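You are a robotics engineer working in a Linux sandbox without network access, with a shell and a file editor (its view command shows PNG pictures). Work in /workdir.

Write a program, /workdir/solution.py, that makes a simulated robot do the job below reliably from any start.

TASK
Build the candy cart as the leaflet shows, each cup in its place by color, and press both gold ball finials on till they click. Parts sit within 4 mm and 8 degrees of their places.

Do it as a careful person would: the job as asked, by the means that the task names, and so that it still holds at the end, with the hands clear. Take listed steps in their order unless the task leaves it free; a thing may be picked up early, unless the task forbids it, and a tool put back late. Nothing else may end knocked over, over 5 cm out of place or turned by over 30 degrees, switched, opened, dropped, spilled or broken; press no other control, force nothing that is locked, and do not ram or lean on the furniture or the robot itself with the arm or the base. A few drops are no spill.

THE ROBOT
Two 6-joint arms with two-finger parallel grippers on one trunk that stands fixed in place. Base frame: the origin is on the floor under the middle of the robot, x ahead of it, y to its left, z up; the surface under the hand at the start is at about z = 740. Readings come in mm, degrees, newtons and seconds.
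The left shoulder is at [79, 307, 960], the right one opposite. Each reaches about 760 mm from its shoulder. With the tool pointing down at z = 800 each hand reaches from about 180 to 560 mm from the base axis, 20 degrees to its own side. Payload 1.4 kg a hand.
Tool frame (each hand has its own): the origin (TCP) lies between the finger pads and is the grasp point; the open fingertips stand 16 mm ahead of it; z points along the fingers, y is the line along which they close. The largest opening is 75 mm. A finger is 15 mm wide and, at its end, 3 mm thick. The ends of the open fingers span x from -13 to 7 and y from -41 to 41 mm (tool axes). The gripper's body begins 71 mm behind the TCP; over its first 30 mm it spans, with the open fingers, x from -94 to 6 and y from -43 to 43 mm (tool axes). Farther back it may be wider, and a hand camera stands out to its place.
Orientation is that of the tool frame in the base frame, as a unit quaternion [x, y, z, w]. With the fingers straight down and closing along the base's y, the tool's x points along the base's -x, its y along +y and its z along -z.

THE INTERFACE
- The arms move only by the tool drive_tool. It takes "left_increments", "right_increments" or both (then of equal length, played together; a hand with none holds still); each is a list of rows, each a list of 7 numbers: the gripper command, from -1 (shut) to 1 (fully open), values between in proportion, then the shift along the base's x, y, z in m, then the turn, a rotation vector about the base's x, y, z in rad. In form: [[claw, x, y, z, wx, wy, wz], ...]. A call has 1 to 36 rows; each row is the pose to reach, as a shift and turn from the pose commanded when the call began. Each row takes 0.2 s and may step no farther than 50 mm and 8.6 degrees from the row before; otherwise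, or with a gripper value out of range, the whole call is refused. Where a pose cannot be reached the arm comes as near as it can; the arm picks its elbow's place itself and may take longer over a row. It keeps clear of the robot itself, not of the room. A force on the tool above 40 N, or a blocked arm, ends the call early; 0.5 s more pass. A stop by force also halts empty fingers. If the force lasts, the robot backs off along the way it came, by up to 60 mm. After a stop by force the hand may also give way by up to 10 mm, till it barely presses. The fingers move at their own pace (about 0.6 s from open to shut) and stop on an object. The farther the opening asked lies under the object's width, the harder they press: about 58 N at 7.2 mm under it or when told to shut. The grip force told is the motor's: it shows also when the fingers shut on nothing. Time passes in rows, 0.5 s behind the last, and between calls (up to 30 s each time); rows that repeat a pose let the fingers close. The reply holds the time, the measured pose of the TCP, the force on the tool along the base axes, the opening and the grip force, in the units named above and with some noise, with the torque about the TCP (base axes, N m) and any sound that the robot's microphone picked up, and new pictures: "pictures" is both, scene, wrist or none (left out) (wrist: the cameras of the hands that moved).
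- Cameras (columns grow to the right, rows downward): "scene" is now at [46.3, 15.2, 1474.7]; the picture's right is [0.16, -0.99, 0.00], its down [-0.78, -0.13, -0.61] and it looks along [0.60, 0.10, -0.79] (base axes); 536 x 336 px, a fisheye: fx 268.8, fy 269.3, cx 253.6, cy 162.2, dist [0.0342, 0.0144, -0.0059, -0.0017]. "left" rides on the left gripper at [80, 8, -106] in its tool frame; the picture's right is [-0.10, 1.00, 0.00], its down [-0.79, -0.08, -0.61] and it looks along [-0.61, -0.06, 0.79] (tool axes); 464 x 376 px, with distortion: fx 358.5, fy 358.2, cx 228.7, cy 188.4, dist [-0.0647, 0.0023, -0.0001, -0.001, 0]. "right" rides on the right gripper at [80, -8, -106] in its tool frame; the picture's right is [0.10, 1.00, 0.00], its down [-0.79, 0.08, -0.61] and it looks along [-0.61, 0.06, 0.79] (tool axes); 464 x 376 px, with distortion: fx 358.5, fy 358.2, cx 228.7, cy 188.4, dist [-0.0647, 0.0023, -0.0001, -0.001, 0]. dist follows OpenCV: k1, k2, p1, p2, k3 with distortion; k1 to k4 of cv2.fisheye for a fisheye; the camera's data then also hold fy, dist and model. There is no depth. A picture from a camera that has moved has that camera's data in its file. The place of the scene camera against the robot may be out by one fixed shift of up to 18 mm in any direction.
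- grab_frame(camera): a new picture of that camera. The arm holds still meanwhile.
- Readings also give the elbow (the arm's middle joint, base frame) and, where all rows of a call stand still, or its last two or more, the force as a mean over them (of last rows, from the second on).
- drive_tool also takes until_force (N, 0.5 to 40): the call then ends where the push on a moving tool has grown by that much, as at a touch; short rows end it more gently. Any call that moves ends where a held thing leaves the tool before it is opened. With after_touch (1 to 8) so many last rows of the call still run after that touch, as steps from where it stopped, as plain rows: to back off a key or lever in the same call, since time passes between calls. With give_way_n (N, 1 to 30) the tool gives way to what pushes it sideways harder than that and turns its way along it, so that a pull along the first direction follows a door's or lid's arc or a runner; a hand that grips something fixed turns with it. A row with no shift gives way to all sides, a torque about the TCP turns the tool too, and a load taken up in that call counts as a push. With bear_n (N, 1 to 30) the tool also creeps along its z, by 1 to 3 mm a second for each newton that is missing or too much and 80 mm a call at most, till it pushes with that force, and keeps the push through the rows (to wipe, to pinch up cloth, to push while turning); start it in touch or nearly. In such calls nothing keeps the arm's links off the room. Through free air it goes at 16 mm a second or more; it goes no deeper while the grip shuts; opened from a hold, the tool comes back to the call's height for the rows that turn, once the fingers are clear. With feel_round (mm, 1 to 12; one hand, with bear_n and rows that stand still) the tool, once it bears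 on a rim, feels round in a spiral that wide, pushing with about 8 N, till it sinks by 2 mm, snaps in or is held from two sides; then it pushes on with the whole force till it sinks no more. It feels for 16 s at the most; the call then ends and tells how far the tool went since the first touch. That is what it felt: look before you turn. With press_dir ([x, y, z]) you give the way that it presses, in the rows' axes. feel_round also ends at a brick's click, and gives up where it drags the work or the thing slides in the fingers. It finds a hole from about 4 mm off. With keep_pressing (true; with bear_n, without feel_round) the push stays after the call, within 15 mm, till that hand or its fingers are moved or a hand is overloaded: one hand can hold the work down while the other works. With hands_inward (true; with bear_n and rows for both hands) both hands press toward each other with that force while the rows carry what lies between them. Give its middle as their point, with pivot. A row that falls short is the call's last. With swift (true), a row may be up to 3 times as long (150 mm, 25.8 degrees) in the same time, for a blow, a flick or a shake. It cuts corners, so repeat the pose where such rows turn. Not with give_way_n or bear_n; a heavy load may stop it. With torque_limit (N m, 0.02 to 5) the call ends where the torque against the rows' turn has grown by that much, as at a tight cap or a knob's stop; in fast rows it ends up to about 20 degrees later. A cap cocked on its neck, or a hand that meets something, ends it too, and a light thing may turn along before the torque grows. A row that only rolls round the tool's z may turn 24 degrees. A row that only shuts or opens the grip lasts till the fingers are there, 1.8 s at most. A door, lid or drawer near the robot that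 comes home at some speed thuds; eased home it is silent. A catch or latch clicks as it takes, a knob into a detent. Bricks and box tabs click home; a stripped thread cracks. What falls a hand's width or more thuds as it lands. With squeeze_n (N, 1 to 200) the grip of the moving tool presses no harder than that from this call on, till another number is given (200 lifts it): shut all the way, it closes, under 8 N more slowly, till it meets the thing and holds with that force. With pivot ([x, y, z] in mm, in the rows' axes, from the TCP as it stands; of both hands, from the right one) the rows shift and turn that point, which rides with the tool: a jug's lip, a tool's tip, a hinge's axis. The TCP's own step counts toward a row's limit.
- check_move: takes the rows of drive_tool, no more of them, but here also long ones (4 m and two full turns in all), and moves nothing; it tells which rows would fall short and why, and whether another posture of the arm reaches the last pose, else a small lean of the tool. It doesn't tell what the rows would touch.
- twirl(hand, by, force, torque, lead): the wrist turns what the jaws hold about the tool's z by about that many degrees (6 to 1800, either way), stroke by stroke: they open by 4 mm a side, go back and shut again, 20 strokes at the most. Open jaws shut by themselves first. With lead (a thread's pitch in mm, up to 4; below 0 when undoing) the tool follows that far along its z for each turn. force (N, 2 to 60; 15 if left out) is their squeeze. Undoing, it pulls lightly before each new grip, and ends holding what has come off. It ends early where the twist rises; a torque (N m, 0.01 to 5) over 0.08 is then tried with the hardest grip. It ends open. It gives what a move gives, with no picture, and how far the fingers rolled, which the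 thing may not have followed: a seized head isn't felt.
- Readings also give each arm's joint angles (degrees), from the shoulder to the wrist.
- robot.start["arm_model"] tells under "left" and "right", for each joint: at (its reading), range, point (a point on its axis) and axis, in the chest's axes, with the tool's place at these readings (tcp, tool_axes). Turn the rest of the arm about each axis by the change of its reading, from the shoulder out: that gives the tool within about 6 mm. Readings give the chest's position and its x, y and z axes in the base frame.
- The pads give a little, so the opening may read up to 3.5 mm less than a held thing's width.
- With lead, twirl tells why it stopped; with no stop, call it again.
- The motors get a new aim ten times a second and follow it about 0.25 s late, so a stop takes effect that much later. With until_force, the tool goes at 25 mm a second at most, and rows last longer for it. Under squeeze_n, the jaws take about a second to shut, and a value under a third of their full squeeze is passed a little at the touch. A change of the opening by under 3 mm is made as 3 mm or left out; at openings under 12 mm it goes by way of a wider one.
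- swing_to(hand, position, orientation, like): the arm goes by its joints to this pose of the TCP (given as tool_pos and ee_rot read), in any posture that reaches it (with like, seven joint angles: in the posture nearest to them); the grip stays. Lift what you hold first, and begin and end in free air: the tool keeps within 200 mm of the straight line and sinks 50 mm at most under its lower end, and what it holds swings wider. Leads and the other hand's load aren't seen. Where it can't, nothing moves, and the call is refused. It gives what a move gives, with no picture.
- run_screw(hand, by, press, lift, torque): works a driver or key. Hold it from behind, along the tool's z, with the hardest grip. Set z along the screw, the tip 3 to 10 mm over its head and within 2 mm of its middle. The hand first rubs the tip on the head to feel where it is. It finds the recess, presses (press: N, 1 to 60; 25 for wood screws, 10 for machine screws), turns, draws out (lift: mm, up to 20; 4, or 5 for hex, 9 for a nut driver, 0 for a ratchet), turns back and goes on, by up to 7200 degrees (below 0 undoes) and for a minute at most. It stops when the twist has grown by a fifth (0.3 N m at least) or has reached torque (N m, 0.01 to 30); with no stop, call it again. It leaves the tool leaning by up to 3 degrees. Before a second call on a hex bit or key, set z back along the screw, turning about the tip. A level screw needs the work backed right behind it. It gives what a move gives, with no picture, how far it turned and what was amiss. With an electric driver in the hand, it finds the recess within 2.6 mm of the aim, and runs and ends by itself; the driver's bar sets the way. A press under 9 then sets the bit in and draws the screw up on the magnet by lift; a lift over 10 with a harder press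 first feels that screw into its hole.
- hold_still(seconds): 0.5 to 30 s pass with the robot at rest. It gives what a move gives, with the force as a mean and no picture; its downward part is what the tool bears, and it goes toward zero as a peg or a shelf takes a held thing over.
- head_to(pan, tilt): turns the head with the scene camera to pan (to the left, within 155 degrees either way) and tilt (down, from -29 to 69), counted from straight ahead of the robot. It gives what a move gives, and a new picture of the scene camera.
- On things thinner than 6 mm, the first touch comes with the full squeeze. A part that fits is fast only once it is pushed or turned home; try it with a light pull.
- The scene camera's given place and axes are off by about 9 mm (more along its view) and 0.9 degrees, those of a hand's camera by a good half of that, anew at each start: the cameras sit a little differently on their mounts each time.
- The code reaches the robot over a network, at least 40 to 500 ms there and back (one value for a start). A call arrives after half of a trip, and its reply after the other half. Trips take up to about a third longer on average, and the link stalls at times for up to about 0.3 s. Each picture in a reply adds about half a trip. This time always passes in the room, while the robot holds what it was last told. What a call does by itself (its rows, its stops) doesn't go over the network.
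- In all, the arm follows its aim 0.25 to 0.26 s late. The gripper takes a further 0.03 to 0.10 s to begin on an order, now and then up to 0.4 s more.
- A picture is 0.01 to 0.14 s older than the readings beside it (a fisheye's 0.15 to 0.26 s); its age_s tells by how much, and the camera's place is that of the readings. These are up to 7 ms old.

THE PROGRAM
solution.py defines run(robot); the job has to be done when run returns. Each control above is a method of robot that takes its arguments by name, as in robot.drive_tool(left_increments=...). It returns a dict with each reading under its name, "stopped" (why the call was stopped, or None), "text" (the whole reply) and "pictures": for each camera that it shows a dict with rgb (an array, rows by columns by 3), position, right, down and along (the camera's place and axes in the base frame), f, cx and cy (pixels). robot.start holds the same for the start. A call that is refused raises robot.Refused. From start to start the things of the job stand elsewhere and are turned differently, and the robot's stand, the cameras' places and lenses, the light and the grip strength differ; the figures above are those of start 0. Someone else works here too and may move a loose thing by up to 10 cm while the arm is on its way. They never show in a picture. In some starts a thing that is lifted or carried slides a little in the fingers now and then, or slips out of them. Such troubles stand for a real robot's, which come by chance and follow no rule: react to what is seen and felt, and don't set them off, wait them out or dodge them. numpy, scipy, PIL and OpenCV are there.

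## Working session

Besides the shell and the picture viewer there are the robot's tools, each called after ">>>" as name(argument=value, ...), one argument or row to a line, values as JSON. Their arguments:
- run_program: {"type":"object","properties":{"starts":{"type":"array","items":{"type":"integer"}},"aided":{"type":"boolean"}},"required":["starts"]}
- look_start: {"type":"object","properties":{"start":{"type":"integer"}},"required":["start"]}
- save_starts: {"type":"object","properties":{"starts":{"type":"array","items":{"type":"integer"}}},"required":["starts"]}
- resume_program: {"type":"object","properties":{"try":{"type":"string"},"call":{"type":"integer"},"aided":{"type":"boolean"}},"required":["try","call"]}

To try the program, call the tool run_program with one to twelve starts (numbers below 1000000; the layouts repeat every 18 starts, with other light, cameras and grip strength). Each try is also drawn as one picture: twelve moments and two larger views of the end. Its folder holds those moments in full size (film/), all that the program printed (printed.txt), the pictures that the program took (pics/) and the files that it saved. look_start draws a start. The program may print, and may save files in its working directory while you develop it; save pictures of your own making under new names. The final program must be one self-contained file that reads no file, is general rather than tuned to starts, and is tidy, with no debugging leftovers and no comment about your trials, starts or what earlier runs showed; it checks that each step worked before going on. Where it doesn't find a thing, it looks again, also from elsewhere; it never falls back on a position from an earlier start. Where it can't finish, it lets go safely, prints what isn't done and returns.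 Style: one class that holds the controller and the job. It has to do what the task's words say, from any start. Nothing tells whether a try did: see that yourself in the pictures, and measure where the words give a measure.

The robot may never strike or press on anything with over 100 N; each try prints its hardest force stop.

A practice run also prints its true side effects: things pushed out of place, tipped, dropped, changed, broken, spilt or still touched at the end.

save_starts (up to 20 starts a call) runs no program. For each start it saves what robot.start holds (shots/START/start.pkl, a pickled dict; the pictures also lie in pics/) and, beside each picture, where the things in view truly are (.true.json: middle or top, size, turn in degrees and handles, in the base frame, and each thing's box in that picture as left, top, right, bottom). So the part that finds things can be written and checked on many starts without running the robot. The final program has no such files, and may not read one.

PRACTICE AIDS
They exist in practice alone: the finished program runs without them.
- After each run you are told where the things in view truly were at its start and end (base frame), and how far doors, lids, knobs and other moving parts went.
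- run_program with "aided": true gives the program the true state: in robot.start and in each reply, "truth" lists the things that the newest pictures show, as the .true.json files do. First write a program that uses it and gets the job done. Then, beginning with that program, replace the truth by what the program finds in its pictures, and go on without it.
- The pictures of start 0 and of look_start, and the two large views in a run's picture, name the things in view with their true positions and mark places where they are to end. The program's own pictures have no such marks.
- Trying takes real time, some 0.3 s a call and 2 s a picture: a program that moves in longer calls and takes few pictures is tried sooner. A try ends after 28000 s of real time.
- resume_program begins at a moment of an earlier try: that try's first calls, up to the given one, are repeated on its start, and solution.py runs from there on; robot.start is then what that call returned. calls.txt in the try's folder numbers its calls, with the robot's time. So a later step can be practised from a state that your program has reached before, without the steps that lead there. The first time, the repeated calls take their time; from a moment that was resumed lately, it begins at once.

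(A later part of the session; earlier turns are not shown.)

```bash
cd /workdir; cat src/p5_arm.py src/q1_belief.py src/q2_move.py
```

```text
# ---------------------------------------------------------------- the arms

HANDS = ("left", "right")
OTHER = {"left": "right", "right": "left"}
JOINTS = [0, 1, 3, 4, 5, 6]
FAR, HOVER = 60.0, 10.0
STIFFNESS = np.array([80, 80, 80, 12, 12, 12]) * 1000.0


def read_tool(reply, hand):
    return pose(reply[hand + "_tool_pos"], Rotation.from_quat(reply[hand + "_ee_rot"]).as_matrix())


def chain(mounts, postures):
    """The frames of the six links and of the tool, for each row of joint angles."""
    frames, frame = [], SAME
    for mount, angles in zip(mounts, np.radians(np.atleast_2d(postures)).T):
        spin = np.tile(SAME, (len(angles), 1, 1))
        spin[:, 0, 0] = spin[:, 1, 1] = np.cos(angles)
        spin[:, 1, 0], spin[:, 0, 1] = np.sin(angles), -np.sin(angles)
        frame = frame @ mount @ spin
        frames.append(frame)
    return np.stack(frames + [frame @ mounts[6]], 1)


def bends(arm, tools):
    """The six angles by which an arm of the drawn size is bent when its tool is at these frames."""
    wrist = tools[:, :3, :3] @ arm.wrist + tools[:, :3, 3] - arm.foot
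    swing = np.arctan2(wrist[:, 1], wrist[:, 0])
    outward = np.c_[np.cos(swing), np.sin(swing), np.zeros(len(swing))]
    across, along = tools[:, :3, 0], tools[:, :3, 2]
    pitch = np.arctan2((along * outward).sum(1), -along[:, 2])
    side = np.arcsin(np.clip(outward[:, 0] * along[:, 1] - outward[:, 1] * along[:, 0], -1, 1))
    inward = -np.cos(pitch)[:, None] * outward - np.sin(pitch)[:, None] * Z
    roll = np.arctan2((across * np.cross(along, inward)).sum(1), (across * inward).sum(1))
    offset, upper, fore, link = arm.lengths
    out, up = norm(wrist[:, :2], axis=1) - offset - link * np.sin(pitch), wrist[:, 2] + link * np.cos(pitch)
    span = np.hypot(out, up)
    elbow = np.arccos(np.clip((upper ** 2 + fore ** 2 - span ** 2) / (2 * upper * fore), -1, 1))
    shoulder = np.arctan2(up, out) + np.arccos(np.clip((upper ** 2 + span ** 2 - fore ** 2) / (2 * upper * span), -1, 1))
    return np.degrees(np.c_[swing, shoulder, elbow, pitch - shoulder - elbow, side, roll])


def solve(arm, mounts, tools):
    """Joint angles for these tool frames, and how many degrees they keep from the joints' ends (below 0: out of reach)."""
    aims = tools = np.reshape(tools, (-1, 4, 4))
    middle = arm.limits.mean(1)
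    for _ in range(4):
        postures = wrap(arm.start + arm.signs * (bends(arm, aims) - arm.bent) - middle) + middle
        miss = inv(chain(mounts, postures)[:, 6]) @ tools
        aims = aims @ miss
    room = np.minimum(postures - arm.limits[:, 0], arm.limits[:, 1] - postures).min(1)
    return postures, np.where(norm(miss[:, :3, 3], axis=1) < 1, room, -99)


def make_arm(start, hand):
    """An arm's chain of mounts, and balls that enclose it as (link, place on the link, radius)."""
    model, chest = start["arm_model"][hand], pose(start["chest position"], np.transpose(start["chest axes"]))
    posture, points = np.array(model["at"])[JOINTS], carry(chest, model["point"])[JOINTS]
    axes = unit(np.array(model["axis"])[JOINTS] @ chest[:3, :3].T)
    tool = chest @ pose(model["tcp"], Rotation.from_matrix(np.transpose(model["tool_axes"])).as_matrix())
    links = [pose(point) @ aligning(Z, axis) for point, axis in zip(points, axes)]
    mounts = [inv(a) @ b @ turn(Z, -angle) for a, b, angle in zip([SAME] + links, links + [tool], [*posture, 0])]
    _, shoulder, elbow, knuckle, motor, housing = points
    wrist, foot = housing + axes[5] * (axes[5] @ (motor - housing)), np.r_[points[0, :2], shoulder[2]]
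    arm = SimpleNamespace(mounts=mounts, start=posture, limits=np.array(model["range"])[JOINTS], foot=foot,
                          wrist=carry(inv(tool), wrist), lengths=norm(np.diff([foot, shoulder, elbow, knuckle, wrist], axis=0), axis=1))
    arm.bent = bends(arm, tool[None])[0]
    arm.signs = np.sign(np.diag(wrap(bends(arm, chain(mounts, posture + np.eye(6))[:, 6]) - arm.bent)))
    rise = np.cross(unit(knuckle - elbow), axes[2])
    balls = [(1, shoulder + part * (elbow - shoulder), 46) for part in np.linspace(0, 1, 6)]
    balls += [(2, elbow + part * (knuckle - elbow) + 60 * (1 - part) * rise, 46) for part in np.linspace(0, 1, 7)]
    balls += [(3, wrist + 1.3 * (motor - wrist), 42), (3, (knuckle + motor) / 2, 42), (3, wrist, 40)]
    arm.balls = [(link, carry(inv(links[link]), point), radius) for link, point, radius in balls]
    return arm


@functools.cache
def gripper_balls(opening):
    """Balls that enclose the gripper and its camera, with points over the fingers: their places and their radii."""
    balls = [(x, y, -80, 22) for x in (-76, -44, -12) for y in (-32, 0, 32)]
    balls += [(x, side * (opening / 2 + 10), -68, 17) for x in (-78, -55, -32, -9) for side in (-1, 1)]
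    balls += [(-44, 0, -135, 36), (-44, 0, -108, 36), (5, 0, -128, 14), (30, 0, -124, 14), (55, 0, -120, 15), (86, 0, -114, 27)]
    sections = finger_sections(opening)[::-1]
    for z in (15.3, 14, 10, 5, 0, -6, -12, -19, -27, -36, -46, -58):
        corners = np.array([[np.interp(-z, -sections[:, 0, 2], values) for values in corner.T] for corner in sections.transpose(1, 0, 2)])
        count = int(np.ceil((corners[1, 0] - corners[0, 0]) / 9)) + 1
        points = np.vstack([np.linspace(corners[2], corners[3], count), np.linspace(corners[0], corners[1], count)[::2]])
        balls += [(x, side * y, z, 0) for x, y, z in points for side in (-1, 1)]
    return np.array(balls)[:, :3], np.array(balls)[:, 3]


def grip_stations(shape, frame, out):
    """Tool frames by grip and turn for a thing at a frame: on it, drawn back from it, and with it moved by `out`."""
    tools = frame @ shape.turns[None] @ np.array([grip.frame for grip in shape.grips])[:, None]
    backs = np.array([[shift(z=-part * (grip.depth + HOVER)) for part in (0, 0.35, 1)] for grip in shape.grips])
    lifts = np.array([pose(part * out) for part in (0.5, 1)])
    return np.concatenate([tools[:, :, None] @ backs[:, None], lifts @ tools[:, :, None]], 2)


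def penalty(margin):
    """The cost of keeping only so many mm or degrees from a limit."""
    return np.where(margin > 1, 4 / np.maximum(margin, 1), np.inf)


def softness(mounts, postures):
    """The cost of pressing down in these postures, by how far the arm gives for each newton."""
    frames = chain(mounts, postures)
    levers = np.cross(frames[:, :6, :3, 2], frames[:, 6:, :3, 3] - frames[:, :6, :3, 3])[..., 2]
    return 2 * np.maximum((levers ** 2 / STIFFNESS).sum(1) - 4.5, 0)


def crowding(shape, frame, stations, blocks, play, wanted=True):
    """The cost of how near the gripper, opened by `play`, comes to blocks at the stations of each grip and turn."""
    costs, own = np.full(stations.shape[:2], np.inf), [(frame @ place, size) for place, size in shape.blocks]
    for width in {grip.width for grip in shape.grips}:
        chosen = np.isinf(costs) & wanted & np.array([grip.width == width for grip in shape.grips])[:, None]
        places, radii = gripper_balls(round(min(width + play, 75)))
        points = carry_all(stations[chosen].reshape(-1, 4, 4), places)
        touching = clearance(points, radii, own).reshape(-1, 5)[:, :3].min(1) < 1
        costs[chosen] = penalty(clearance(points, radii, blocks).reshape(-1, 5).min(1) * ~touching)
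    return costs


def clearance(points, radii, blocks):
    """For each row of balls, the least distance to any block (FAR at the most)."""
    flat, sizes = points.reshape(-1, 3), np.broadcast_to(radii, points.shape[:2]).ravel()
    least, low, high = np.full(len(flat), FAR), flat.T - sizes - FAR / 2, flat.T + sizes + FAR / 2
    lowest, highest = low.min(1, initial=1e9), high.max(1, initial=-1e9)
    for frame, (a, b, c, corner, puff) in blocks:
        extent = np.abs(frame[:3, :3]) @ [a + corner, b + corner, c] + puff
        first, last = frame[:3, 3] - extent, frame[:3, 3] + extent
        if (first < highest).all() and (last > lowest).all():
            near = np.flatnonzero((low[2] < last[2]) & (high[1] > first[1]) & (low[1] < last[1]))
            near = near[(high[0, near] > first[0]) & (low[0, near] < last[0])]
            x, y, z = (np.abs((flat[near] - frame[:3, 3]) @ frame[:3, :3]) - [a, b, c]).T
            side = np.hypot(np.maximum(x, 0), np.maximum(y, 0)) + np.minimum(np.maximum(x, y), 0) - corner
            distance = np.hypot(np.maximum(side, 0), np.maximum(z, 0)) + np.minimum(np.maximum(side, z), 0)
            least[near] = np.minimum(least[near], distance - puff - sizes[near])
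    return least.reshape(points.shape[:2]).min(1)


# ---------------------------------------------------------------- the job

LINK_DOUBT = [spread(15, (0.3, 0.3, 0.7))] + [spread(0.3, (0.1, 0.1, offset)) for offset in (0.6, 0.8, 2, 2, 2.6)]
DROOP = (0, 0, -1.3, 1.5, 0, 0)
JOLT = spread(0.8, 0.15)
FLOOR = block(3000, 3000, TABLE - 100, TABLE - 1.5)
DETOUR, DEAD_END = 12.0, 60.0
LIFT, WIDE, LOOSE = 24.0, 14.0, 7.0
LARGE = ["leaflet", "rack", "deck", "canopy"]
SMALL = ["stand", "cradle", "teal", "orange", "purple", *NAMES["ball"], *NAMES["pin"]]
PARK = (-60, 230, 990, 0)
SURVEY = {"left": [(-5, 260, 935, -15, 0, 0), (10, 365, 965, 0, -8, 20), (42, 380, 960, 0, 10, -15),
                   (66, 290, 935, -12, 0, 10), (33, 230, 935, -18, -8, -10)],
          "right": [(-25, 225, 935, -18, 0, 10), (-15, 370, 965, 0, -8, 20), (18, 400, 950, 2, 0, -20),
                    (48, 380, 960, 0, 10, 10), (62, 260, 935, -15, 0, 10), (22, 200, 935, -20, 0, -20)]}
OFFERS = ((15, 260, 880, -20, -70, -130), (75, 480, 1040, 100, 70, 130))
AWAY = shift(z=5000)
LAG = np.array([0.26, 0.68, 0.55, 0.33, 0.42, 0.35])
SCATTER = np.array([0.07, 0.07, 0.1, 0.1, 0.05, 0.1])
SWINGS = (0, 1.8, 1.8, 1.8, 2.5, 0, 1.8, 3, 1.8, 2.5, 1.8, 3.5)


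class CartBuilder:
    """Builds the cart.

    Links, cameras and things are nodes of one tree, whose frames a Kalman filter keeps up to date
    from the pictures. So each look both finds things and calibrates the arm that took it.
    """

    def __init__(self, robot):
        self.robot, self.nodes, self.cov = robot, {}, np.zeros((0, 0))
        self.seats, self.ways, self.doubted, self.lost = {}, {}, set(), {}
        self.clicked, self.heard, self.sited, self.troubles = set(), "", False, 0
        self.random = np.random.default_rng(0)
        self.arms = {hand: make_arm(robot.start, hand) for hand in HANDS}
        for hand, arm in self.arms.items():
            for k, doubt in enumerate(LINK_DOUBT):
                self.add((hand, k), (hand, k - 1) if k else None, arm.mounts[k] @ turn(Z, DROOP[k]), doubt)
            self.add(hand, (hand, 5), arm.mounts[6], JOLT)
            arm.camera = inv(read_tool(robot.start, hand)) @ make_view(robot.start["pictures"][hand]).frame
            self.add((hand, "camera"), hand, arm.camera, spread((3, 3, 6.5), 0.5))
            arm.posture, arm.aim, arm.opening, arm.lag, arm.sag = arm.start, arm.start, 75.0, LAG, np.zeros(6)
            truest = shift(arm.foot[0] + 380, arm.foot[1], 915) @ DOWN
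            self.track(hand, truest)
            self.correct(hand, None, shift(2, 0, -1) @ truest, spread(1.5, 90))
        self.add("beam", None, SAME, spread(0, 0), KINDS["beam"])
        self.note(robot.start)

    # ------------------------------------------------------------ where things are

    def add(self, name, parent, frame, doubt, kind=None):
        """Enters a node, or starts it afresh."""
        slot = self.nodes[name].slot if name in self.nodes else slice(len(self.cov), len(self.cov) + 6)
        self.cov = np.pad(self.cov, (0, max(slot.stop - len(self.cov), 0)))
        self.cov[slot], self.cov[:, slot] = 0, 0
        self.cov[slot, slot] = doubt
        self.nodes[name] = SimpleNamespace(parent=parent, frame=frame, spin=SAME, slot=slot, kind=kind)

    def things(self):
        return [name for name, node in self.nodes.items() if node.kind]

    def lineage(self, name):
        """The nodes from the room down to this one, each with its frame in the base."""
        if name is None:
            return []
        node = self.nodes[name]
        line = self.lineage(node.parent)
        return line + [(node, (line[-1][1] @ line[-1][0].spin if line else SAME) @ node.frame)]

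    def where(self, name, reference=None):
        frame = SAME if name is None else self.lineage(name)[-1][1]
        return frame if reference is None else inv(self.where(reference)) @ frame

    def sensitivity(self, name, reference):
        """How steps of all nodes move one node against another."""
        rows, back = np.zeros((6, len(self.cov))), inv(self.where(name))
        for sign, end in ((1, name), (-1, reference)):
            for node, frame in self.lineage(end):
                rows[:, node.slot] += sign * adjoint(back @ frame)
        return rows

    def doubt(self, name, reference):
        rows = self.sensitivity(name, reference)
        return rows @ self.cov @ rows.T

    def loosen(self, name, doubt):
        self.cov[self.nodes[name].slot, self.nodes[name].slot] += doubt

    def correct(self, name, reference, frame, noise, left=0.0):
        """Takes in a node's measured frame against another; `left` is the doubt that the measurement left over."""
        before = self.doubt(name, reference) + noise
        gain = self.cov @ self.sensitivity(name, reference).T @ inv(before)
        steps = gain @ step_between(self.where(name, reference), frame)
        self.cov -= gain @ (before - left) @ gain.T
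        self.cov = (self.cov + self.cov.T) / 2
        for node in self.nodes.values():
            node.frame = moved(node.frame, steps[node.slot])

    def hand_to(self, name, parent):
        """From now on the thing goes with this parent."""
        node, change = self.nodes[name], np.eye(len(self.cov))
        change[node.slot] = self.sensitivity(name, parent)
        node.frame, node.parent = self.where(name, parent), parent
        self.cov = change @ self.cov @ change.T

    def relax(self, name, frame, doubt, kept):
        """Takes a node to wander about a frame within a doubt; only the given share of its offset is kept."""
        node = self.nodes[name]
        node.frame = moved(frame, kept * step_between(frame, node.frame))
        self.cov[node.slot] *= kept
        self.cov[:, node.slot] *= kept
        self.loosen(name, (1 - kept ** 2) * doubt)

    def track(self, hand, tool):
        """Takes in a reading of the tool's frame. What the calibration misses changes as the arm moves."""
        arm = self.arms[hand]
        posture = solve(arm, arm.mounts, tool)[0][0]
        self.relax(hand, arm.mounts[6], JOLT, np.exp(-norm(posture - arm.posture) / 60))
        arm.posture = posture
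        for k, angle in enumerate(posture):
            self.nodes[hand, k].spin = turn(Z, angle)

    def note(self, reply):
        for hand, arm in self.arms.items():
            self.track(hand, read_tool(reply, hand))
            arm.width = reply[hand + "_width"]
        return reply

    def mounts(self, hand):
        return [self.nodes[hand, k].frame for k in range(6)] + [self.nodes[hand].frame]

    def postures(self, hand, tools):
        return solve(self.arms[hand], self.mounts(hand), tools)

    # ------------------------------------------------------------ moving an arm

    def divide(self, hand, postures, mm, degrees):
        """The postures after the first, with more between them so that no step is longer than given."""
        tools, fine = chain(self.arms[hand].mounts, postures)[:, 6], []
        for k, (a, b) in enumerate(zip(postures, postures[1:])):
            far, turned = gap(tools[k], tools[k + 1])
            count = int(np.ceil(max(far / mm, turned / degrees, np.abs(b - a).max() / degrees, 0.1)))
            fine += list(np.linspace(a, b, count + 1)[1:])
        return fine

    def send(self, hand, aims, **options):
        """Commands joint angles row by row. Returns the last reply, and whether the arm was held up."""
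        arm = self.arms[hand]
        aims = self.divide(hand, [arm.aim] + self.divide(hand, [arm.aim] + list(aims), 46, 8), 49, 8.5)
        for first in range(0, len(aims), 36):
            start, *tools = chain(arm.mounts, [arm.aim] + aims[first:first + 36])[:, 6]
            rows = [[arm.opening / 37.5 - 1, *(tool - start)[:3, 3] / 1000, *turn_vector(tool @ inv(start))] for tool in tools]
            reply = self.note(self.robot.drive_tool(**{hand + "_increments": rows}, pictures="none", **options))
            self.heard += reply.get("heard", "")
            reply["halted"] = reply["stopped"] or any("out of reach" in key for key in reply)
            arm.aim = arm.posture if reply["halted"] else aims[first:first + 36][-1]
            if reply["halted"]:
                break
        return reply

    def follow(self, hand, postures, pace=40.0, learn=0.3, strain=0):
        """Runs through postures. Each joint that moves is commanded ahead by as much as its friction makes it lag;
        the others are left to their friction. How far they end from their aims is learnt at the given rate."""
        arm = self.arms[hand]
        last, side, run, aims = arm.posture, np.zeros(6), np.zeros(6), []
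        for posture in self.divide(hand, [arm.posture] + list(postures), pace, min(7, pace / 4)):
            step = np.where(np.abs(posture - last) > 0.05, posture - last, 0)
            side, run = np.where(step != 0, np.sign(step), side), np.where(step * run < 0, step, run + step)
            if not aims:
                aims.append(last + arm.sag + 0.6 * side * arm.lag)
            last = last + step
            aims.append(last + arm.sag + side * arm.lag)
        reply = self.send(hand, aims + np.linspace(0, 3, len(aims)).clip(0, 1)[:, None] * strain)
        if not reply["halted"]:
            short = learn * np.clip(last - arm.posture, -2, 2)
            arm.sag = arm.sag + short * np.where(side != 0, 1, 0.5)
            arm.lag = arm.lag + 0.25 * short * side * (np.abs(run) > 1)
        return reply

    def glide(self, hand, tools, pace, learn=0.3, strain=0):
        """Takes the tool through frames in straight lines."""
        frames, last = [], self.where(hand)
        for tool in np.reshape(tools, (-1, 4, 4)):
            step = step_between(last, tool)
            frames += [moved(last, part * step) for part in np.linspace(0, 1, int(norm(step[:3]) / 12) + 2)[1:]]
            last = tool
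        postures, room = self.postures(hand, frames)
        self.expect(room.min() > -3, f"the {hand} arm can't reach")
        return self.follow(hand, np.clip(postures, *(self.arms[hand].limits + [0.3, -0.3]).T), pace, learn, strain)

    def slopes(self, hand, point):
        """How a point on the tool shifts and turns with each joint, per radian."""
        frames = chain(self.mounts(hand), self.arms[hand].posture)[0]
        axes = frames[:6, :3, 2]
        return np.c_[np.cross(axes, carry(frames[6], point) - frames[:6, :3, 3]), axes].T

    def few_joints(self, hand, tool, point, along, span):
        """How far a point on the tool is from where that tool frame would have it, and the surest step to there: each
        joint that moves adds its scatter. A miss along the given direction counts less; a turn about it `span` mm a radian."""
        arm, axial, now = self.arms[hand], np.outer(along, along), self.where(hand)
        weights = block_diag(np.eye(3) - 0.7 * axial, 20 * np.eye(3) + (span - 20) * axial)
        miss = weights @ np.r_[carry(tool, point) - carry(now, point), turn_vector(tool @ inv(now))]
        room, plans = np.minimum(arm.posture - arm.limits[:, 0], arm.limits[:, 1] - arm.posture), []
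        for used in list(itertools.product((0, 1), repeat=6))[1:]:
            slopes = np.radians(weights @ self.slopes(hand, point)) * used
            step = np.clip(np.linalg.solve(slopes.T @ slopes + 0.01 * np.eye(6), slopes.T @ miss), -room - 0.3, room + 0.3)
            plans.append((norm(slopes @ step - miss) ** 2 + norm(slopes * SCATTER) ** 2, step))
        return norm(miss), min(plans, key=lambda plan: plan[0])[1]

    def nudge(self, hand, tool, point, along, play, span=20):
        """Corrects the arm till a point on the tool is within `play` of where that tool frame would have it."""
        for tries in range(7):
            miss, step = self.few_joints(hand, tool, point, along, span)
            if miss < play + 0.06 * tries:
                break
            self.follow(hand, [self.arms[hand].posture + 0.9 * step], learn=0.35)

    def strain(self, hand, point, force):
        """By how much the joints have to be commanded ahead for a point on the tool to push with a force."""
        return np.degrees(force @ self.slopes(hand, point)[:3] / STIFFNESS)

    def set_fingers(self, hand, opening, squeeze=200):
        arm = self.arms[hand]
        arm.opening = float(np.clip(opening, 0, 75))
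        return self.send(hand, [arm.aim] * (4 if opening else 8), squeeze_n=squeeze)
```

```bash
cd /workdir; cat src/q3_look.py
```

```text
    # ------------------------------------------------------------ looking

    def snap(self, camera):
        view = make_view(self.robot.grab_frame(camera=camera)["pictures"][camera])
        view.camera = (camera, "camera")
        if camera in HANDS:
            self.track(camera, view.frame @ inv(self.arms[camera].camera))
            view.valid[int(project(view, carry(self.where(camera, view.camera), SLIDER))[1]):] = False
        elif view.camera not in self.nodes or gap(view.frame, self.where(view.camera))[1] > 5:
            self.add(view.camera, None, view.frame, spread(9, 0.8))
        view.postures = {hand: arm.posture for hand, arm in self.arms.items()}
        return view

    def recall(self, views):
        """Goes through earlier pictures, with the arms as they stood for each."""
        now = {hand: arm.posture for hand, arm in self.arms.items()}
        for view in [*views, None]:
            for hand, posture in (view.postures if view else now).items():
                self.track(hand, chain(self.arms[hand].mounts, posture)[0, 6])
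            if view:
                yield view

    def family(self, name):
        """A thing and all things that go with it."""
        return [name] + [member for other in self.things() if self.nodes[other].parent == name for member in self.family(other)]

    def bodies(self, names, reference):
        bodies = []
        for name in names:
            frame = self.where(name, reference)
            if name in HANDS:
                bodies += [(FINGERS[side], frame @ shift(y=side * self.arms[name].width / 2)) for side in FINGERS]
            else:
                bodies.append((self.nodes[name].kind.mesh, frame))
        return bodies

    def shape(self, name):
        return GRIPPER if name in HANDS else self.nodes[name].kind

    def in_view(self, view, name):
        shape = self.shape(name)
        centre = carry(self.where(name, view.camera), shape.middle)
        return (np.abs(centre[:2]) < centre[2] * view.size / (2 * view.f) + 1.3 * shape.radius).all()

    def scenery(self, view, skip=()):
        """A drawing of what the picture should show, without the skipped things. The arms only hide what is behind them."""
        names = [name for name in (*self.things(), *HANDS) if name not in skip and self.in_view(view, name)]
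        drawn = render(view, self.bodies(names, view.camera))
        drawn.names = [name for name in names for _ in range(2 if name in HANDS else 1)]
        for hand in HANDS:
            for point, radius in self.balls(hand):
                point = carry(inv(self.where(view.camera)), point)
                if radius and point[2] > radius + 15:
                    disc = np.zeros(view.valid.shape, np.uint8)
                    cv2.circle(disc, project(view, point).astype(int).tolist(), int(view.f * radius / point[2]), 1, -1)
                    np.maximum(drawn.near, disc / np.float32(point[2] - radius / 2), out=drawn.near)
        return drawn

    def match(self, view, name, slack=0.0):
        """Fits a thing to a picture. `slack` is doubt to be added for the try."""
        shape, guess = self.shape(name), self.where(name, view.camera)
        centre = carry(guess, shape.middle)
        ray, pixel = guess[:3, :3].T @ unit(centre), norm(centre) / view.f
        size = min(shape.radius, 120) / pixel
        noise = spread(np.hypot(shape.rough, 0.25 * pixel), np.degrees((0.3 + shape.rough / pixel / 2) / size))
        noise[:3, :3] += np.outer(ray, ray) * (np.hypot(0.5, shape.rough / pixel / 2) * norm(centre) / size) ** 2
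        cov = self.doubt(name, view.camera) + noise + slack
        search = min(2.5 * np.sqrt(np.trace(cov[:3, :3]) - ray @ cov[:3, :3] @ ray) / pixel, 60)
        twist = cov[3:, 3:] @ ray / np.sqrt(ray @ cov[3:, 3:] @ ray)
        names = self.family(name) if search > 8 and name not in HANDS else [name]
        parts, behind = self.bodies(names, name), self.scenery(view, names)
        starts = [guess @ turn(k * twist) for k in ((0, -1.2, 1.2) if norm(twist) * size > 4 else (0,))]
        result = max((fit(view, parts, guess, cov, behind, search * (search > 2.5), start) for start in starts), key=merit)
        if search > 8 and result.count:
            result = fit(view, parts, guess, cov, behind, 3, result.frame)
        result.noise, result.needed = noise, max(shape.needs, np.interp(search, (8, 30), (0.3, 0.42)))
        return result

    def observe(self, view, name, slack=None):
        """Takes in where a picture shows a thing. True: it was found; False: it is missing; None: the picture can't tell.
        With `slack` it is also sought so much farther off, if it is missing or in a hand."""
        result = self.match(view, name)
        if result.count < 20:
            return None
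        missing = merit(result) < result.needed
        if slack is not None and (missing or self.nodes[name].parent in HANDS):
            wide = self.match(view, name, slack)
            off = step_between(self.where(name, view.camera), wide.frame)
            slid = merit(wide) > merit(result) + 0.06 and off @ inv(self.doubt(name, view.camera) + wide.noise) @ off > 20
            if wide.count >= 20 and merit(wide) > wide.needed and (missing or slid):
                self.loosen(name, slack)
                result, missing = wide, False
        if not missing:
            self.correct(name, view.camera, result.frame, result.noise, result.cov)
        return not missing

    def shown(self, view):
        """The things that the picture should show, the largest first."""
        drawn = self.scenery(view)
        owners = np.searchsorted(drawn.firsts, drawn.face[drawn.face > 0], "right") - 1
        areas = np.bincount(owners, minlength=len(drawn.names))
        return [drawn.names[k] for k in np.argsort(-areas) if areas[k] > 60 and drawn.names[k] not in (*HANDS, "beam")]

    def take_in(self, view, skip=()):
        """Takes in all that a picture shows, and notes what it lacks."""
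        for name in self.shown(view):
            if name not in skip:
                self.tally(name, self.observe(view, name))
        return view

    def tally(self, name, seen):
        if seen is not None:
            (self.doubted.discard if seen else self.doubted.add)(name)
        return seen

    def rate(self, name, views):
        """The share of a thing's edges that pictures show where it is thought to be, and its fit to each picture."""
        fits = [(self.match(view, name), view) for view in self.recall(views) if self.in_view(view, name)]
        return sum(merit(result) * result.count for result, _ in fits) / (sum(result.count for result, _ in fits) + 3), fits

    def find(self, name, views, area=WORKPLACE, needed=0.38, fallen=False):
        """Searches pictures for a thing that lies on the table, or that has fallen and may lie anyhow.
        If no new place fits better than the old, that one is kept."""
        node, cov, names = self.nodes[name], self.cov.copy(), self.family(name)
        shape = node.kind
        sights = [make_sight(view, self.where(view.camera), self.scenery(view, names)) for view in self.recall(views)]
        places = [(score, frame, False) for score, frame in tumble(sights, shape, area, self.table, self.random)] if fallen else []
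        for rest in shape.rests:
            upright = [turned for turned in rest @ shape.turns @ inv(rest) if turned[2, 2] > 0.999]
            bodies = [(mesh, rest @ frame) for mesh, frame in self.bodies(names, name)]
            period = 360 / len(upright) if len(upright) < 3 else 1
            places += [(score, frame @ rest, True) for score, frame in sweep(sights, bodies, shape.radius, period, area)]
        before, tried = self.rate(name, views)[0], []
        for score, frame, level in places:
            if score > max(0.15 if level else 0.04, 0.65 * max(other[0] for other in places if other[2] == level)):
                self.lay(name, frame, level=level)
                edges, fits = self.rate(name, views)
                usual = level and (fallen or frame[2, :3] @ shape.rests[0][2, :3] > 0.99)
                tried.append((edges - (0 if usual else 0.06 if fallen else 0.15), fits, score, frame, level))
        edges, fits, _, frame, level = max(tried, key=lambda place: place[0] + place[2] / 2 * (not fallen), default=[0] * 5)
        if edges < max(needed, before + 0.05):
            self.nodes[name], self.cov = node, cov
            return before > 0.35
        self.lay(name, frame, 30, 20, level)
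        self.seats.pop(name, None)
        fits.sort(key=lambda pair: -pair[0].count * (merit(pair[0]) - 0.3))
        for view in self.recall(view for _, view in fits):
            if view is fits[0][1]:
                self.correct(name, view.camera, fits[0][0].frame, fits[0][0].noise, fits[0][0].cov)
            else:
                self.observe(view, name)
        return True

    def flat_doubt(self, frame, mm, degrees):
        """The doubt of a thing at a frame that may have slid and turned on a level top."""
        level = adjoint(pose(rotation=frame[:3, :3].T))
        return level @ spread((mm, mm, 0.1), (0.05, 0.05, degrees)) @ level.T

    def lay(self, name, frame, mm=4, degrees=4, level=True):
        """Takes a thing to lie loose at about this frame: level on the table, or anyhow."""
        shape = KINDS[name.split()[0]]
        anyhow = adjoint(pose(shape.middle)) @ spread(0.7 * mm, 1.5 * degrees) @ adjoint(pose(shape.middle)).T
        self.add(name, None, frame, self.flat_doubt(frame, mm, degrees) if level else anyhow, shape)

    def look(self, camera, *names):
        """Takes a picture in, the named things first. Returns what it tells of each of these."""
        self.latest = self.snap(camera)
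        seen = [self.tally(name, self.observe(self.latest, name, self.leeway(name))) for name in names]
        self.take_in(self.latest, names)
        return seen

    def leeway(self, name):
        """How far a thing may have slid unnoticed: in the fingers, on the table, or in its seat."""
        parent = self.nodes[name].parent
        if parent in HANDS:
            change = adjoint(self.where(parent, name))
            return change @ spread((4, 0.3, 4), (2, 8, 2)) @ change.T
        return spread(3, 4) if parent else self.flat_doubt(self.where(name), 8, 4)

    def recheck(self):
        """Searches for the loose things that the last pictures lacked. Tells whether one of them was found elsewhere."""
        names = [name for name in self.layout() if name in self.doubted and self.nodes[name].kind.grips and not self.nodes[name].parent]
        views, before = [self.latest, self.snap("scene")] if names else [], self.layout()
        for name in names:
            edges, fits = self.rate(name, views)
            if edges < self.nodes[name].kind.needs + 0.05 and sum(result.count for result, _ in fits) > 40:
                self.find(name, views, around(self.where(name)), 0.48)
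        self.doubted.clear()
        return any(gap(frame, self.where(name))[0] > 10 for name, frame in before.items() if name in names)

    def stance(self, hand, swing, reach, height, tilt, lean=0, roll=0):
        """A tool frame, given from the arm's foot and mirrored for the right arm."""
        side = 1 if hand == "left" else -1
        return (shift(*self.arms[hand].foot[:2]) @ turn(Z, -side * swing) @ shift(reach, 0, height)
                @ turn(X, side * lean) @ turn(Y, -tilt) @ DOWN @ turn(Z, side * roll))

    def park(self, hand):
        self.go(hand, self.stance(hand, *PARK))

    def scan(self):
        """Pictures of the whole table from both hands. Each search that fails shifts the viewpoints."""
        views = []
        for hand in HANDS:
            self.set_fingers(hand, 75)
            for stance in SURVEY[hand]:
                with contextlib.suppress(RuntimeError):
                    self.go(hand, self.stance(hand, *stance + self.random.normal(0, (5, 15, 0, 4, 3, 10)) * min(self.troubles, 1)))
                    views.append(self.snap(hand))
                    self.observe(views[-1], hand)
            self.park(hand)
        return views

    def survey(self):
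        """Looks over the table with all three cameras, and finds the kit."""
        for hand in HANDS:
            self.park(hand)
        self.note(self.robot.head_to(pan=0, tilt=55))
        views = [self.snap("scene")] + self.scan()
        for name in LARGE + SMALL:
            self.lay(name, AWAY)
        for name, (holder, frame) in PACKED.items():
            self.add(name, holder, frame, spread(0.7, (1, 13 if "wheel" in name else 0.5, 0.5)), KINDS[name.split()[0]])
        for name in LARGE:
            self.find(name, views[:1])
        for view in self.recall(views[1:]):
            self.take_in(view)
        self.lost = {name: None for name in LARGE[1:] + SMALL if not self.find(name, views)}
        self.table = table_outline(make_sight(views[0], self.where(views[0].camera), self.scenery(views[0])))
        self.doubted.clear()

    def circle(self, point):
        """Pictures of a point from up to three sides."""
        views, taken = [], []
        for hand in sorted(HANDS, key=lambda hand: abs(self.arms[hand].foot[1] - point[1])):
            self.set_fingers(hand, 75)
            for _, azimuth, tool in self.viewpoints(hand, point, (260, 310), (50, 65)):
                if len(views) < 3 and all(abs(wrap(azimuth - other)) > 50 for other in taken):
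                    taken.append(azimuth)
                    with contextlib.suppress(RuntimeError):
                        self.go(hand, tool)
                        views.append(self.take_in(self.snap(hand), self.lost))
            self.park(hand)
        return views

    def search(self, name):
        """Looks for a thing that isn't where it was thought to be: near there first, then all over the table."""
        last, needed = self.lost[name], 0.52 if self.nodes[name].parent else 0.38
        for hand in HANDS:
            self.park(hand)
        views = [self.take_in(self.snap("scene"), self.lost)]
        if last is not None:
            views += self.circle(np.r_[last[:2, 3], TABLE + 30])
        if last is None or not (self.find_held(name, views) or self.find(name, views, around(last), needed, True)):
            views += [self.take_in(view, self.lost) for view in self.recall(self.scan())]
            found = self.find(name, views, WORKPLACE, needed, last is not None)
            self.expect(found or self.nodes[name].parent, f"the {name} is nowhere to be seen")
        del self.lost[name]

    def find_held(self, name, views):
        """Looks for a part in the empty holders and seats that take its kind."""
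        part, node, cov = name.split()[0], self.nodes[name], self.cov.copy()
        places = [(place.base, place.frame) for place in LEAFLET.get(part, ())]
        for base, frame in places + [PACKED[other] for other in NAMES.get(part, ()) if other in PACKED]:
            if all(gap(frame, self.where(other, base))[0] > 15 for other in NAMES[part] if other != name):
                self.add(name, base, frame, spread(2, (3, 13 if part == "wheel" else 3, 3)), node.kind)
                if self.rate(name, views)[0] > 0.48 and any([self.observe(view, name) for view in self.recall(views)]):
                    return True
        self.nodes[name], self.cov = node, cov
        return False
```

```bash
cd /workdir; cat src/q4_plan.py
```

```text
    # ------------------------------------------------------------ planning

    def outline(self, hand, postures, opening=None):
        """Balls that enclose an arm at these postures, and its gripper at an opening: their places and their radii."""
        frames = chain(self.mounts(hand), postures)
        parts = [(carry_all(frames[:, link], place[None]), [radius]) for link, place, radius in self.arms[hand].balls]
        if opening is not None:
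            places, radii = gripper_balls(round(opening))
            parts.append((carry_all(frames[:, 6], places), radii))
        return np.concatenate([points for points, _ in parts], 1), np.concatenate([radii for _, radii in parts])

    def balls(self, hand):
        points, radii = self.outline(hand, self.arms[hand].posture, self.arms[hand].width)
        return list(zip(points[0], radii))

    def layout(self):
        """The frames of all things that no hand holds."""
        held = [member for hand in HANDS for member in self.family(hand)]
        return {name: self.where(name) for name in self.things() if name not in held}

    def blocks(self, layout, skip=None):
        return [FLOOR] + [(frame @ place, size) for name, frame in layout.items() if name != skip
                          for place, size in self.nodes[name].kind.blocks]

    def options(self, hand, name, frame, out, layout, play):
        """The cost of each grip at each turn of a thing at a frame, where it is to be taken or left."""
        shape, blocks = self.nodes[name].kind, self.blocks(layout, name)
        stations = grip_stations(shape, frame, out)
        postures, room = self.postures(hand, stations)
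        costs = penalty(room.reshape(stations.shape[:3]).min(2)) + [[grip.cost / 2] for grip in shape.grips]
        if name in NAMES["ball"] and frame[2, 3] > TABLE + 100:
            costs += softness(self.mounts(hand), postures[::5]).reshape(costs.shape)
        costs += penalty(clearance(carry(frame, shape.hull) + [[out], [out + 35 * Z]], 0, blocks[1:]).min() - 2) / 4
        costs += crowding(shape, frame, stations, blocks, play, np.isfinite(costs))
        costs += self.random.random(costs.shape) * min(self.troubles // 2, 2)
        good = np.isfinite(costs)
        postures = postures.reshape(*costs.shape, 5, 6)[good][:, ::2].reshape(-1, 6)
        costs[good] += penalty(clearance(*self.outline(hand, postures), blocks).reshape(-1, 3).min(1))
        return costs

    def takes(self, name, layout):
        """The costs for each hand to take a thing, and the packed part that the other hand has to lift for that, if any."""
        near = [other for other in PACKED if other in layout and other not in (name, *self.seats) and gap(layout[other], layout[name])[0] < 100]
        for blocker in [None] + near:
            rest = {other: frame for other, frame in layout.items() if other != blocker}
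            costs = {hand: self.options(hand, name, layout[name], LIFT * Z, rest, WIDE) for hand in HANDS}
            for hand in HANDS if blocker else ():
                costs[hand] += self.options(OTHER[hand], blocker, layout[blocker], LIFT * Z, layout, WIDE).min()
            if any(np.isfinite(cost).any() for cost in costs.values()):
                break
        return costs, blocker

    def make_way(self, hand, name, costs, number, blocker=None):
        """A way to hold a thing: by the grip of that number, at the turn that costs least."""
        shape = self.nodes[name].kind
        grip, taken = shape.grips[number], shape.turns[costs[number].argmin()]
        return SimpleNamespace(cost=costs[number].min(), hand=hand, name=name, number=number, grip=grip, taken=taken,
                               hold=taken @ grip.frame, turned=SAME, cameras=[hand], blocker=blocker)

    def best_way(self, name, goal, out, layout, hands=HANDS):
        """The best way to bring a thing to a goal in one grip."""
        (costs, blocker), ways = self.takes(name, layout), []
        for hand in hands:
            leave = self.options(hand, name, goal, out, layout, LOOSE) if np.isfinite(costs[hand]).any() else costs[hand]
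            both = costs[hand] + leave.min(1, keepdims=True)
            ways.append(self.make_way(hand, name, both, both.min(1).argmin(), blocker))
            ways[-1].turned = self.nodes[name].kind.turns[leave[ways[-1].number].argmin()] @ inv(ways[-1].taken)
        return min(ways, key=lambda way: way.cost)

    def leaves(self, hand, name, place):
        """The cost of each grip at each turn for leaving a thing at a place."""
        base = self.where(place.base)
        return self.options(hand, name, base @ place.frame, base[:3, :3] @ place.out, self.layout(), LOOSE)

    def suits(self, way, place):
        """Tells whether a thing that is held this way can be left at a place, and turns the way for that."""
        costs = self.leaves(way.hand, way.name, place)[way.number]
        way.turned = self.nodes[way.name].kind.turns[costs.argmin()] @ inv(way.taken)
        return np.isfinite(costs.min())

    def meeting(self, way, hold, onward):
        """The best way for the other hand to take a thing over, with the tool frame at which the giver has to offer it.
        `hold` is the giver's frame on the thing, and `onward` the cost of going on with each grip."""
        giver, taker, shape = way.hand, OTHER[way.hand], self.nodes[way.name].kind
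        back, stations = shift(z=-way.grip.depth - HOVER), grip_stations(shape, SAME, 0 * Z)
        gripper = [(tool @ pose(place), [0, 0, 0, 0, max(radius, 2.5)]) for tool in (hold, hold @ back)
                   for place, radius in zip(*gripper_balls(round(min(way.grip.width + LOOSE, 75))))]
        costs = 2 * crowding(shape, SAME, stations, gripper, WIDE) + onward[:, None]
        pairs = np.unravel_index(np.argsort(costs + self.random.random(costs.shape), axis=None)[:50], costs.shape)
        offers = np.array([self.stance(giver, *stance) for stance in self.random.uniform(*OFFERS, (1200, 6))])
        postures, room = self.postures(giver, np.stack([offers, offers @ back], 1))
        scene, good = self.blocks(self.layout(), way.name), room.reshape(-1, 2).min(1) > 8
        offers, postures = offers[good], postures[::2][good]
        good = np.minimum(clearance(*self.outline(giver, postures, 75), scene), clearance(carry_all(offers @ inv(hold), shape.hull), 0, scene)) > 25
        offers, postures = offers[good][:300], postures[good][:300]
        reaches, room = self.postures(taker, (offers @ inv(hold))[:, None, None] @ stations[pairs][:, :3:2])
        totals = costs[pairs] + 3 * penalty(room.reshape(len(offers), -1, 2).min(2) - 4) + offers[:, 2, 3:] / 100 - 9
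        for k, j in zip(*np.unravel_index(np.argsort(totals, axis=None)[:60], totals.shape)):
            points, radii = self.outline(giver, postures[k])
            arm = [(pose(point), [0, 0, 0, 0, radius]) for point, radius in zip(points[0], radii)]
            if clearance(*self.outline(taker, reaches.reshape(*totals.shape, 2, 6)[k, j], 75), scene + arm).min() > 25:
                chosen = np.full(costs.shape, np.inf)
                chosen[pairs[0][j], pairs[1][j]] = totals[k, j]
                return self.make_way(taker, way.name, chosen, pairs[0][j]), offers[k]
        return SimpleNamespace(cost=np.inf), None

    def way_to(self, name, place, layout):
        base = layout.get(place.base, SAME)
        return self.best_way(name, base @ place.frame, base[:3, :3] @ place.out, layout)

    def effort(self, name, place, layout):
        """The cost of fitting a part, if need be by setting it down on the way."""
        cost, goal = self.way_to(name, place, layout).cost, layout[place.base] @ place.frame
        if np.isfinite(cost) or name in PACKED:
            return min(cost, DEAD_END)
        take = min(costs.min() for costs in self.takes(name, layout)[0].values())
        leave = min(self.options(hand, name, goal, place.out, layout, LOOSE).min() for hand in HANDS)
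        return min(take + DETOUR + leave, DEAD_END)

    def pairing(self, names, seats, layout):
        """Shares like parts among their seats: the cost, and the pairs (name, seat) in their best order."""
        plans = []
        for order in itertools.permutations(names):
            cost, then = 0, dict(layout)
            for name, place in zip(order, seats):
                cost += self.effort(name, place, then)
                then[name] = then[place.base] @ place.frame
            plans.append((cost, list(zip(order, seats))))
        return min(plans, key=lambda plan: plan[0])

    def site_costs(self, sites, part, seats, cart, layout):
        """What a step of the leaflet would cost in reach, with the deck at each of the sites."""
        shape, names = KINDS[part], NAMES.get(part, [part])
        table = np.full((len(sites), len(names), len(seats)), DEAD_END)
        takes = [self.takes(name, layout)[0] for name in names]
        cap = np.inf if part == "deck" or names[0] in PACKED else DETOUR
        takes = {hand: np.minimum([take[hand].min(1) for take in takes], cap) for hand in HANDS}
        for k, place in enumerate(seats):
            frame = cart.get(place.base, shift(z=TABLE + 66)) @ place.frame
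            stations = grip_stations(shape, frame, place.out)
            snug = crowding(shape, frame, stations, self.blocks(cart), LOOSE)
            for hand, take in takes.items():
                grips, turns = np.nonzero(np.isfinite(snug) & np.isfinite(take).any(0)[:, None])
                if len(grips):
                    postures, room = self.postures(hand, sites[:, None, None] @ stations[grips, turns][:, 2::2])
                    costs = penalty(room.reshape(len(sites), -1, 2).min(2)) + snug[grips, turns]
                    if part == "ball":
                        costs += softness(self.mounts(hand), postures[::2]).reshape(costs.shape)
                    table[:, :, k] = np.minimum(table[:, :, k], (costs[:, None] + take[:, grips]).min(2))
            cart[names[k]] = frame
        return np.minimum(np.einsum("kii->k", table), np.einsum("kii->k", table[:, ::-1]))

    def site_room(self, sites, layout):
        """What it would cost in room to stand the deck at each of the sites, by the time that each part is taken."""
        rims = [carry(place.frame @ pose(part * place.out), KINDS["wheel"].hull) for place in LEAFLET["wheel"] for part in (0, 0.5, 1)]
        bare, wheeled = KINDS["deck"].hull, np.vstack(rims[::3] + [KINDS["deck"].hull])
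        swept, wheeled = [carry_all(sites @ shift(z=TABLE + 66), points[np.unique(np.round(points / 12), axis=0, return_index=True)[1]])
                          for points in (np.vstack(rims + [bare]), wheeled)]
        costs = 3 * penalty(clearance(swept, 0, self.blocks(layout, "deck")[1:]) - 5)
        costs += 3 * penalty(inland(self.table, carry_all(sites, np.array([(x, y, 0) for x in (-90, 90) for y in (-45, 45)]))) - 20)
        columns = [(shift(*layout[name][:2, 3], TABLE) @ turn(Z, heading(layout[name])) @ shift(z=100), [a, b, 100, radius, 0])
                   for part, (a, b, radius) in ROOM.items() for name in NAMES[part] if name in layout]
        return costs + np.interp(clearance(wheeled, 0, columns), (0, 10, 30), (DEAD_END, 4, 0))

    def choose_site(self):
        """The place for the deck from which the arms reach all seats best. None: where it stands."""
        layout, high = self.layout(), shift(z=TABLE + 66)
        here = shift(*layout["deck"][:2, 3]) @ turn(Z, heading(layout["deck"]))
        sites = np.array([here] + [shift(x, y) @ turn(Z, yaw) for x in range(270, 560, 20) for y in range(-140, 200, 20) for yaw in range(0, 360, 15)])
        costs, cart = self.site_room(sites, layout), {}
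        for part, seats in {"deck": [seat(SAME, LIFT)], **LEAFLET}.items():
            alive = np.flatnonzero(costs < costs.min() + 0.8 * DEAD_END)
            costs[np.setdiff1d(np.arange(len(sites)), alive)] = np.inf
            costs[alive] += self.site_costs(sites[alive], part, seats, cart, layout) * ((alive > 0) | (part != "deck"))
        tried = []
        while len(tried) < 16 and np.isfinite(costs.min()) and sum(cost < costs.min() + 8 for cost, _ in tried) < 2:
            site = sites[costs.argmin()]
            costs[(norm(sites[:, :3, 3] - site[:3, 3], axis=1) < 25) & (sites[:, :2, 0] @ site[:2, 0] > 0.9)] = np.inf
            site = None if np.allclose(site, here) else site @ high
            tried.append((self.rehearse(site, layout), site))
        return min(tried, key=lambda pair: pair[0], default=(0, None))[1]

    def rehearse(self, site, layout):
        """The cost of the whole job, with the deck first moved to a site."""
        cost, layout = 0, dict(layout)
        if site is not None:
            cost, layout["deck"] = self.best_way("deck", site, LIFT * Z, layout).cost, site
        for part, seats in LEAFLET.items() if np.isfinite(cost) else ():
            more, pairs = self.pairing(NAMES[part], seats, layout)
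            layout.update({name: layout[place.base] @ place.frame for name, place in pairs})
            cost += more
        return cost

    def load(self, hand):
        """The thing in a hand, or None."""
        return next((name for name in self.things() if self.nodes[name].parent == hand), None)

    def arm_blocks(self, hand, puff):
        """An arm as blocks, taken to be thicker by `puff`."""
        return [(pose(point), [0, 0, 0, 0, radius + puff]) for k, (point, radius) in enumerate(self.balls(hand)) if radius or k % 7 == 0]

    def obstacles(self, hand, puff=10):
        """All that an arm has to keep away from."""
        things = {name: self.where(name) for name in self.things() if name not in self.family(hand)}
        return self.blocks(things) + self.arm_blocks(OTHER[hand], puff)

    def viewpoints(self, hand, point, distances, elevations):
        """Tool frames from which the hand's camera has a free sight of a point, as (cost, azimuth, frame)."""
        sights = np.array(list(itertools.product(range(0, 360, 15), elevations, distances)))
        cameras = np.array([pose(point) @ turn(Z, azimuth) @ turn(Y, down) @ shift(-distance) for azimuth, down, distance in sights])
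        tools = cameras @ turn(Y, -66) @ DOWN @ pose(-self.arms[hand].camera[:3, 3])
        postures, room = self.postures(hand, tools)
        costs, arm = penalty(room - 2), self.arm_blocks(OTHER[hand], 0)
        good = np.isfinite(costs)
        lines = point + np.linspace(0.25, 1, 12)[:, None] * (cameras[good, None, :3, 3] - point)
        costs[good] += 4 * penalty(self.margins(hand, postures[good], self.obstacles(hand, 25)) - 15) + 8 * penalty(clearance(lines, 0, arm))
        return [(costs[k], sights[k, 0], tools[k]) for k in np.argsort(costs) if np.isfinite(costs[k])]

    def margins(self, hand, postures, blocks):
        """How far an arm and its load keep from blocks at these postures; a cup may not tip, either."""
        arm, name = self.arms[hand], self.load(hand)
        free = clearance(*self.outline(hand, postures, max(arm.opening, arm.width)), blocks)
        if name:
            shape, frames = self.nodes[name].kind, chain(self.mounts(hand), postures)[:, 6] @ self.where(name, hand)
            free = np.minimum(free, clearance(carry_all(frames, shape.hull), 0, blocks))
            free[(frames[:, 2, 2] < np.cos(np.radians(shape.tips))) & self.ways[hand].upright] = -FAR
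        return free

    def route(self, hand, goal, margin):
        """Postures that lead to a goal and keep a margin from everything, or None."""
        arm, blocks = self.arms[hand], self.obstacles(hand)
        line, vias = chain(self.mounts(hand), np.linspace(arm.posture, goal, 5))[:, 6], []
        for tool, up, back, tip in itertools.product(line, (0, 25, 60, 110, 170), (0, 60, 140), (0, 18, 40)):
            outward = unit([*(tool[:2, 3] - arm.foot[:2]), 0])
            vias.append(pose(tool[:3, 3] + up * Z - back * outward) @ turn(np.cross(outward, Z), tip) @ pose(rotation=tool[:3, :3]))
        vias += [shift(x, y, 10) @ tool for tool in line[::4] for x, y in ring(40, count=6)]
        vias, room = self.postures(hand, vias + list(line[::4] @ shift(z=-30)))
        vias, at_ends = vias[room > 2], self.margins(hand, np.array([arm.posture, goal]), blocks)

        def clear(postures):
            away = norm(chain(self.mounts(hand), postures)[:, 6, None, :3, 3] - line[::4, :3, 3], axis=2)
            return self.margins(hand, postures, blocks) > np.minimum((np.minimum(at_ends, 12) - 2 + away / 5).min(1), margin)

        stops = np.vstack([arm.posture, goal, vias[clear(vias)] if len(vias) else vias])
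        lengths = norm((stops[:, None] - stops) * [1, 1, 1, 0.6, 0.5, 0.3], axis=2) + 5
        checked = set()
        while len(checked) < 400:
            before, path = dijkstra(lengths, indices=0, return_predecessors=True)[1], [1]
            if before[1] < 0:
                break
            while path[0]:
                path.insert(0, before[path[0]])
            for a, b in zip(path, path[1:]):
                if (a, b) not in checked and not clear(np.array(self.divide(hand, stops[[a, b]], 12, 3))).all():
                    lengths[a, b] = lengths[b, a] = np.inf
                checked.add((a, b))
            if np.isfinite(lengths[path[:-1], path[1:]]).all():
                return stops[path[1:]]
        return None

    def go(self, hand, tool):
        """Takes the tool to a frame, round whatever is in the way."""
        (goal,), (room,) = self.postures(hand, tool)
        for margin in (25, 12, 6) if room > 0 else ():
            path = self.route(hand, goal, margin)
            if path is not None:
                self.expect(not self.follow(hand, np.repeat(path, 2, axis=0))["halted"], f"the {hand} arm was held up")
                return
        self.expect(False, f"the {hand} arm has no free way")
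```

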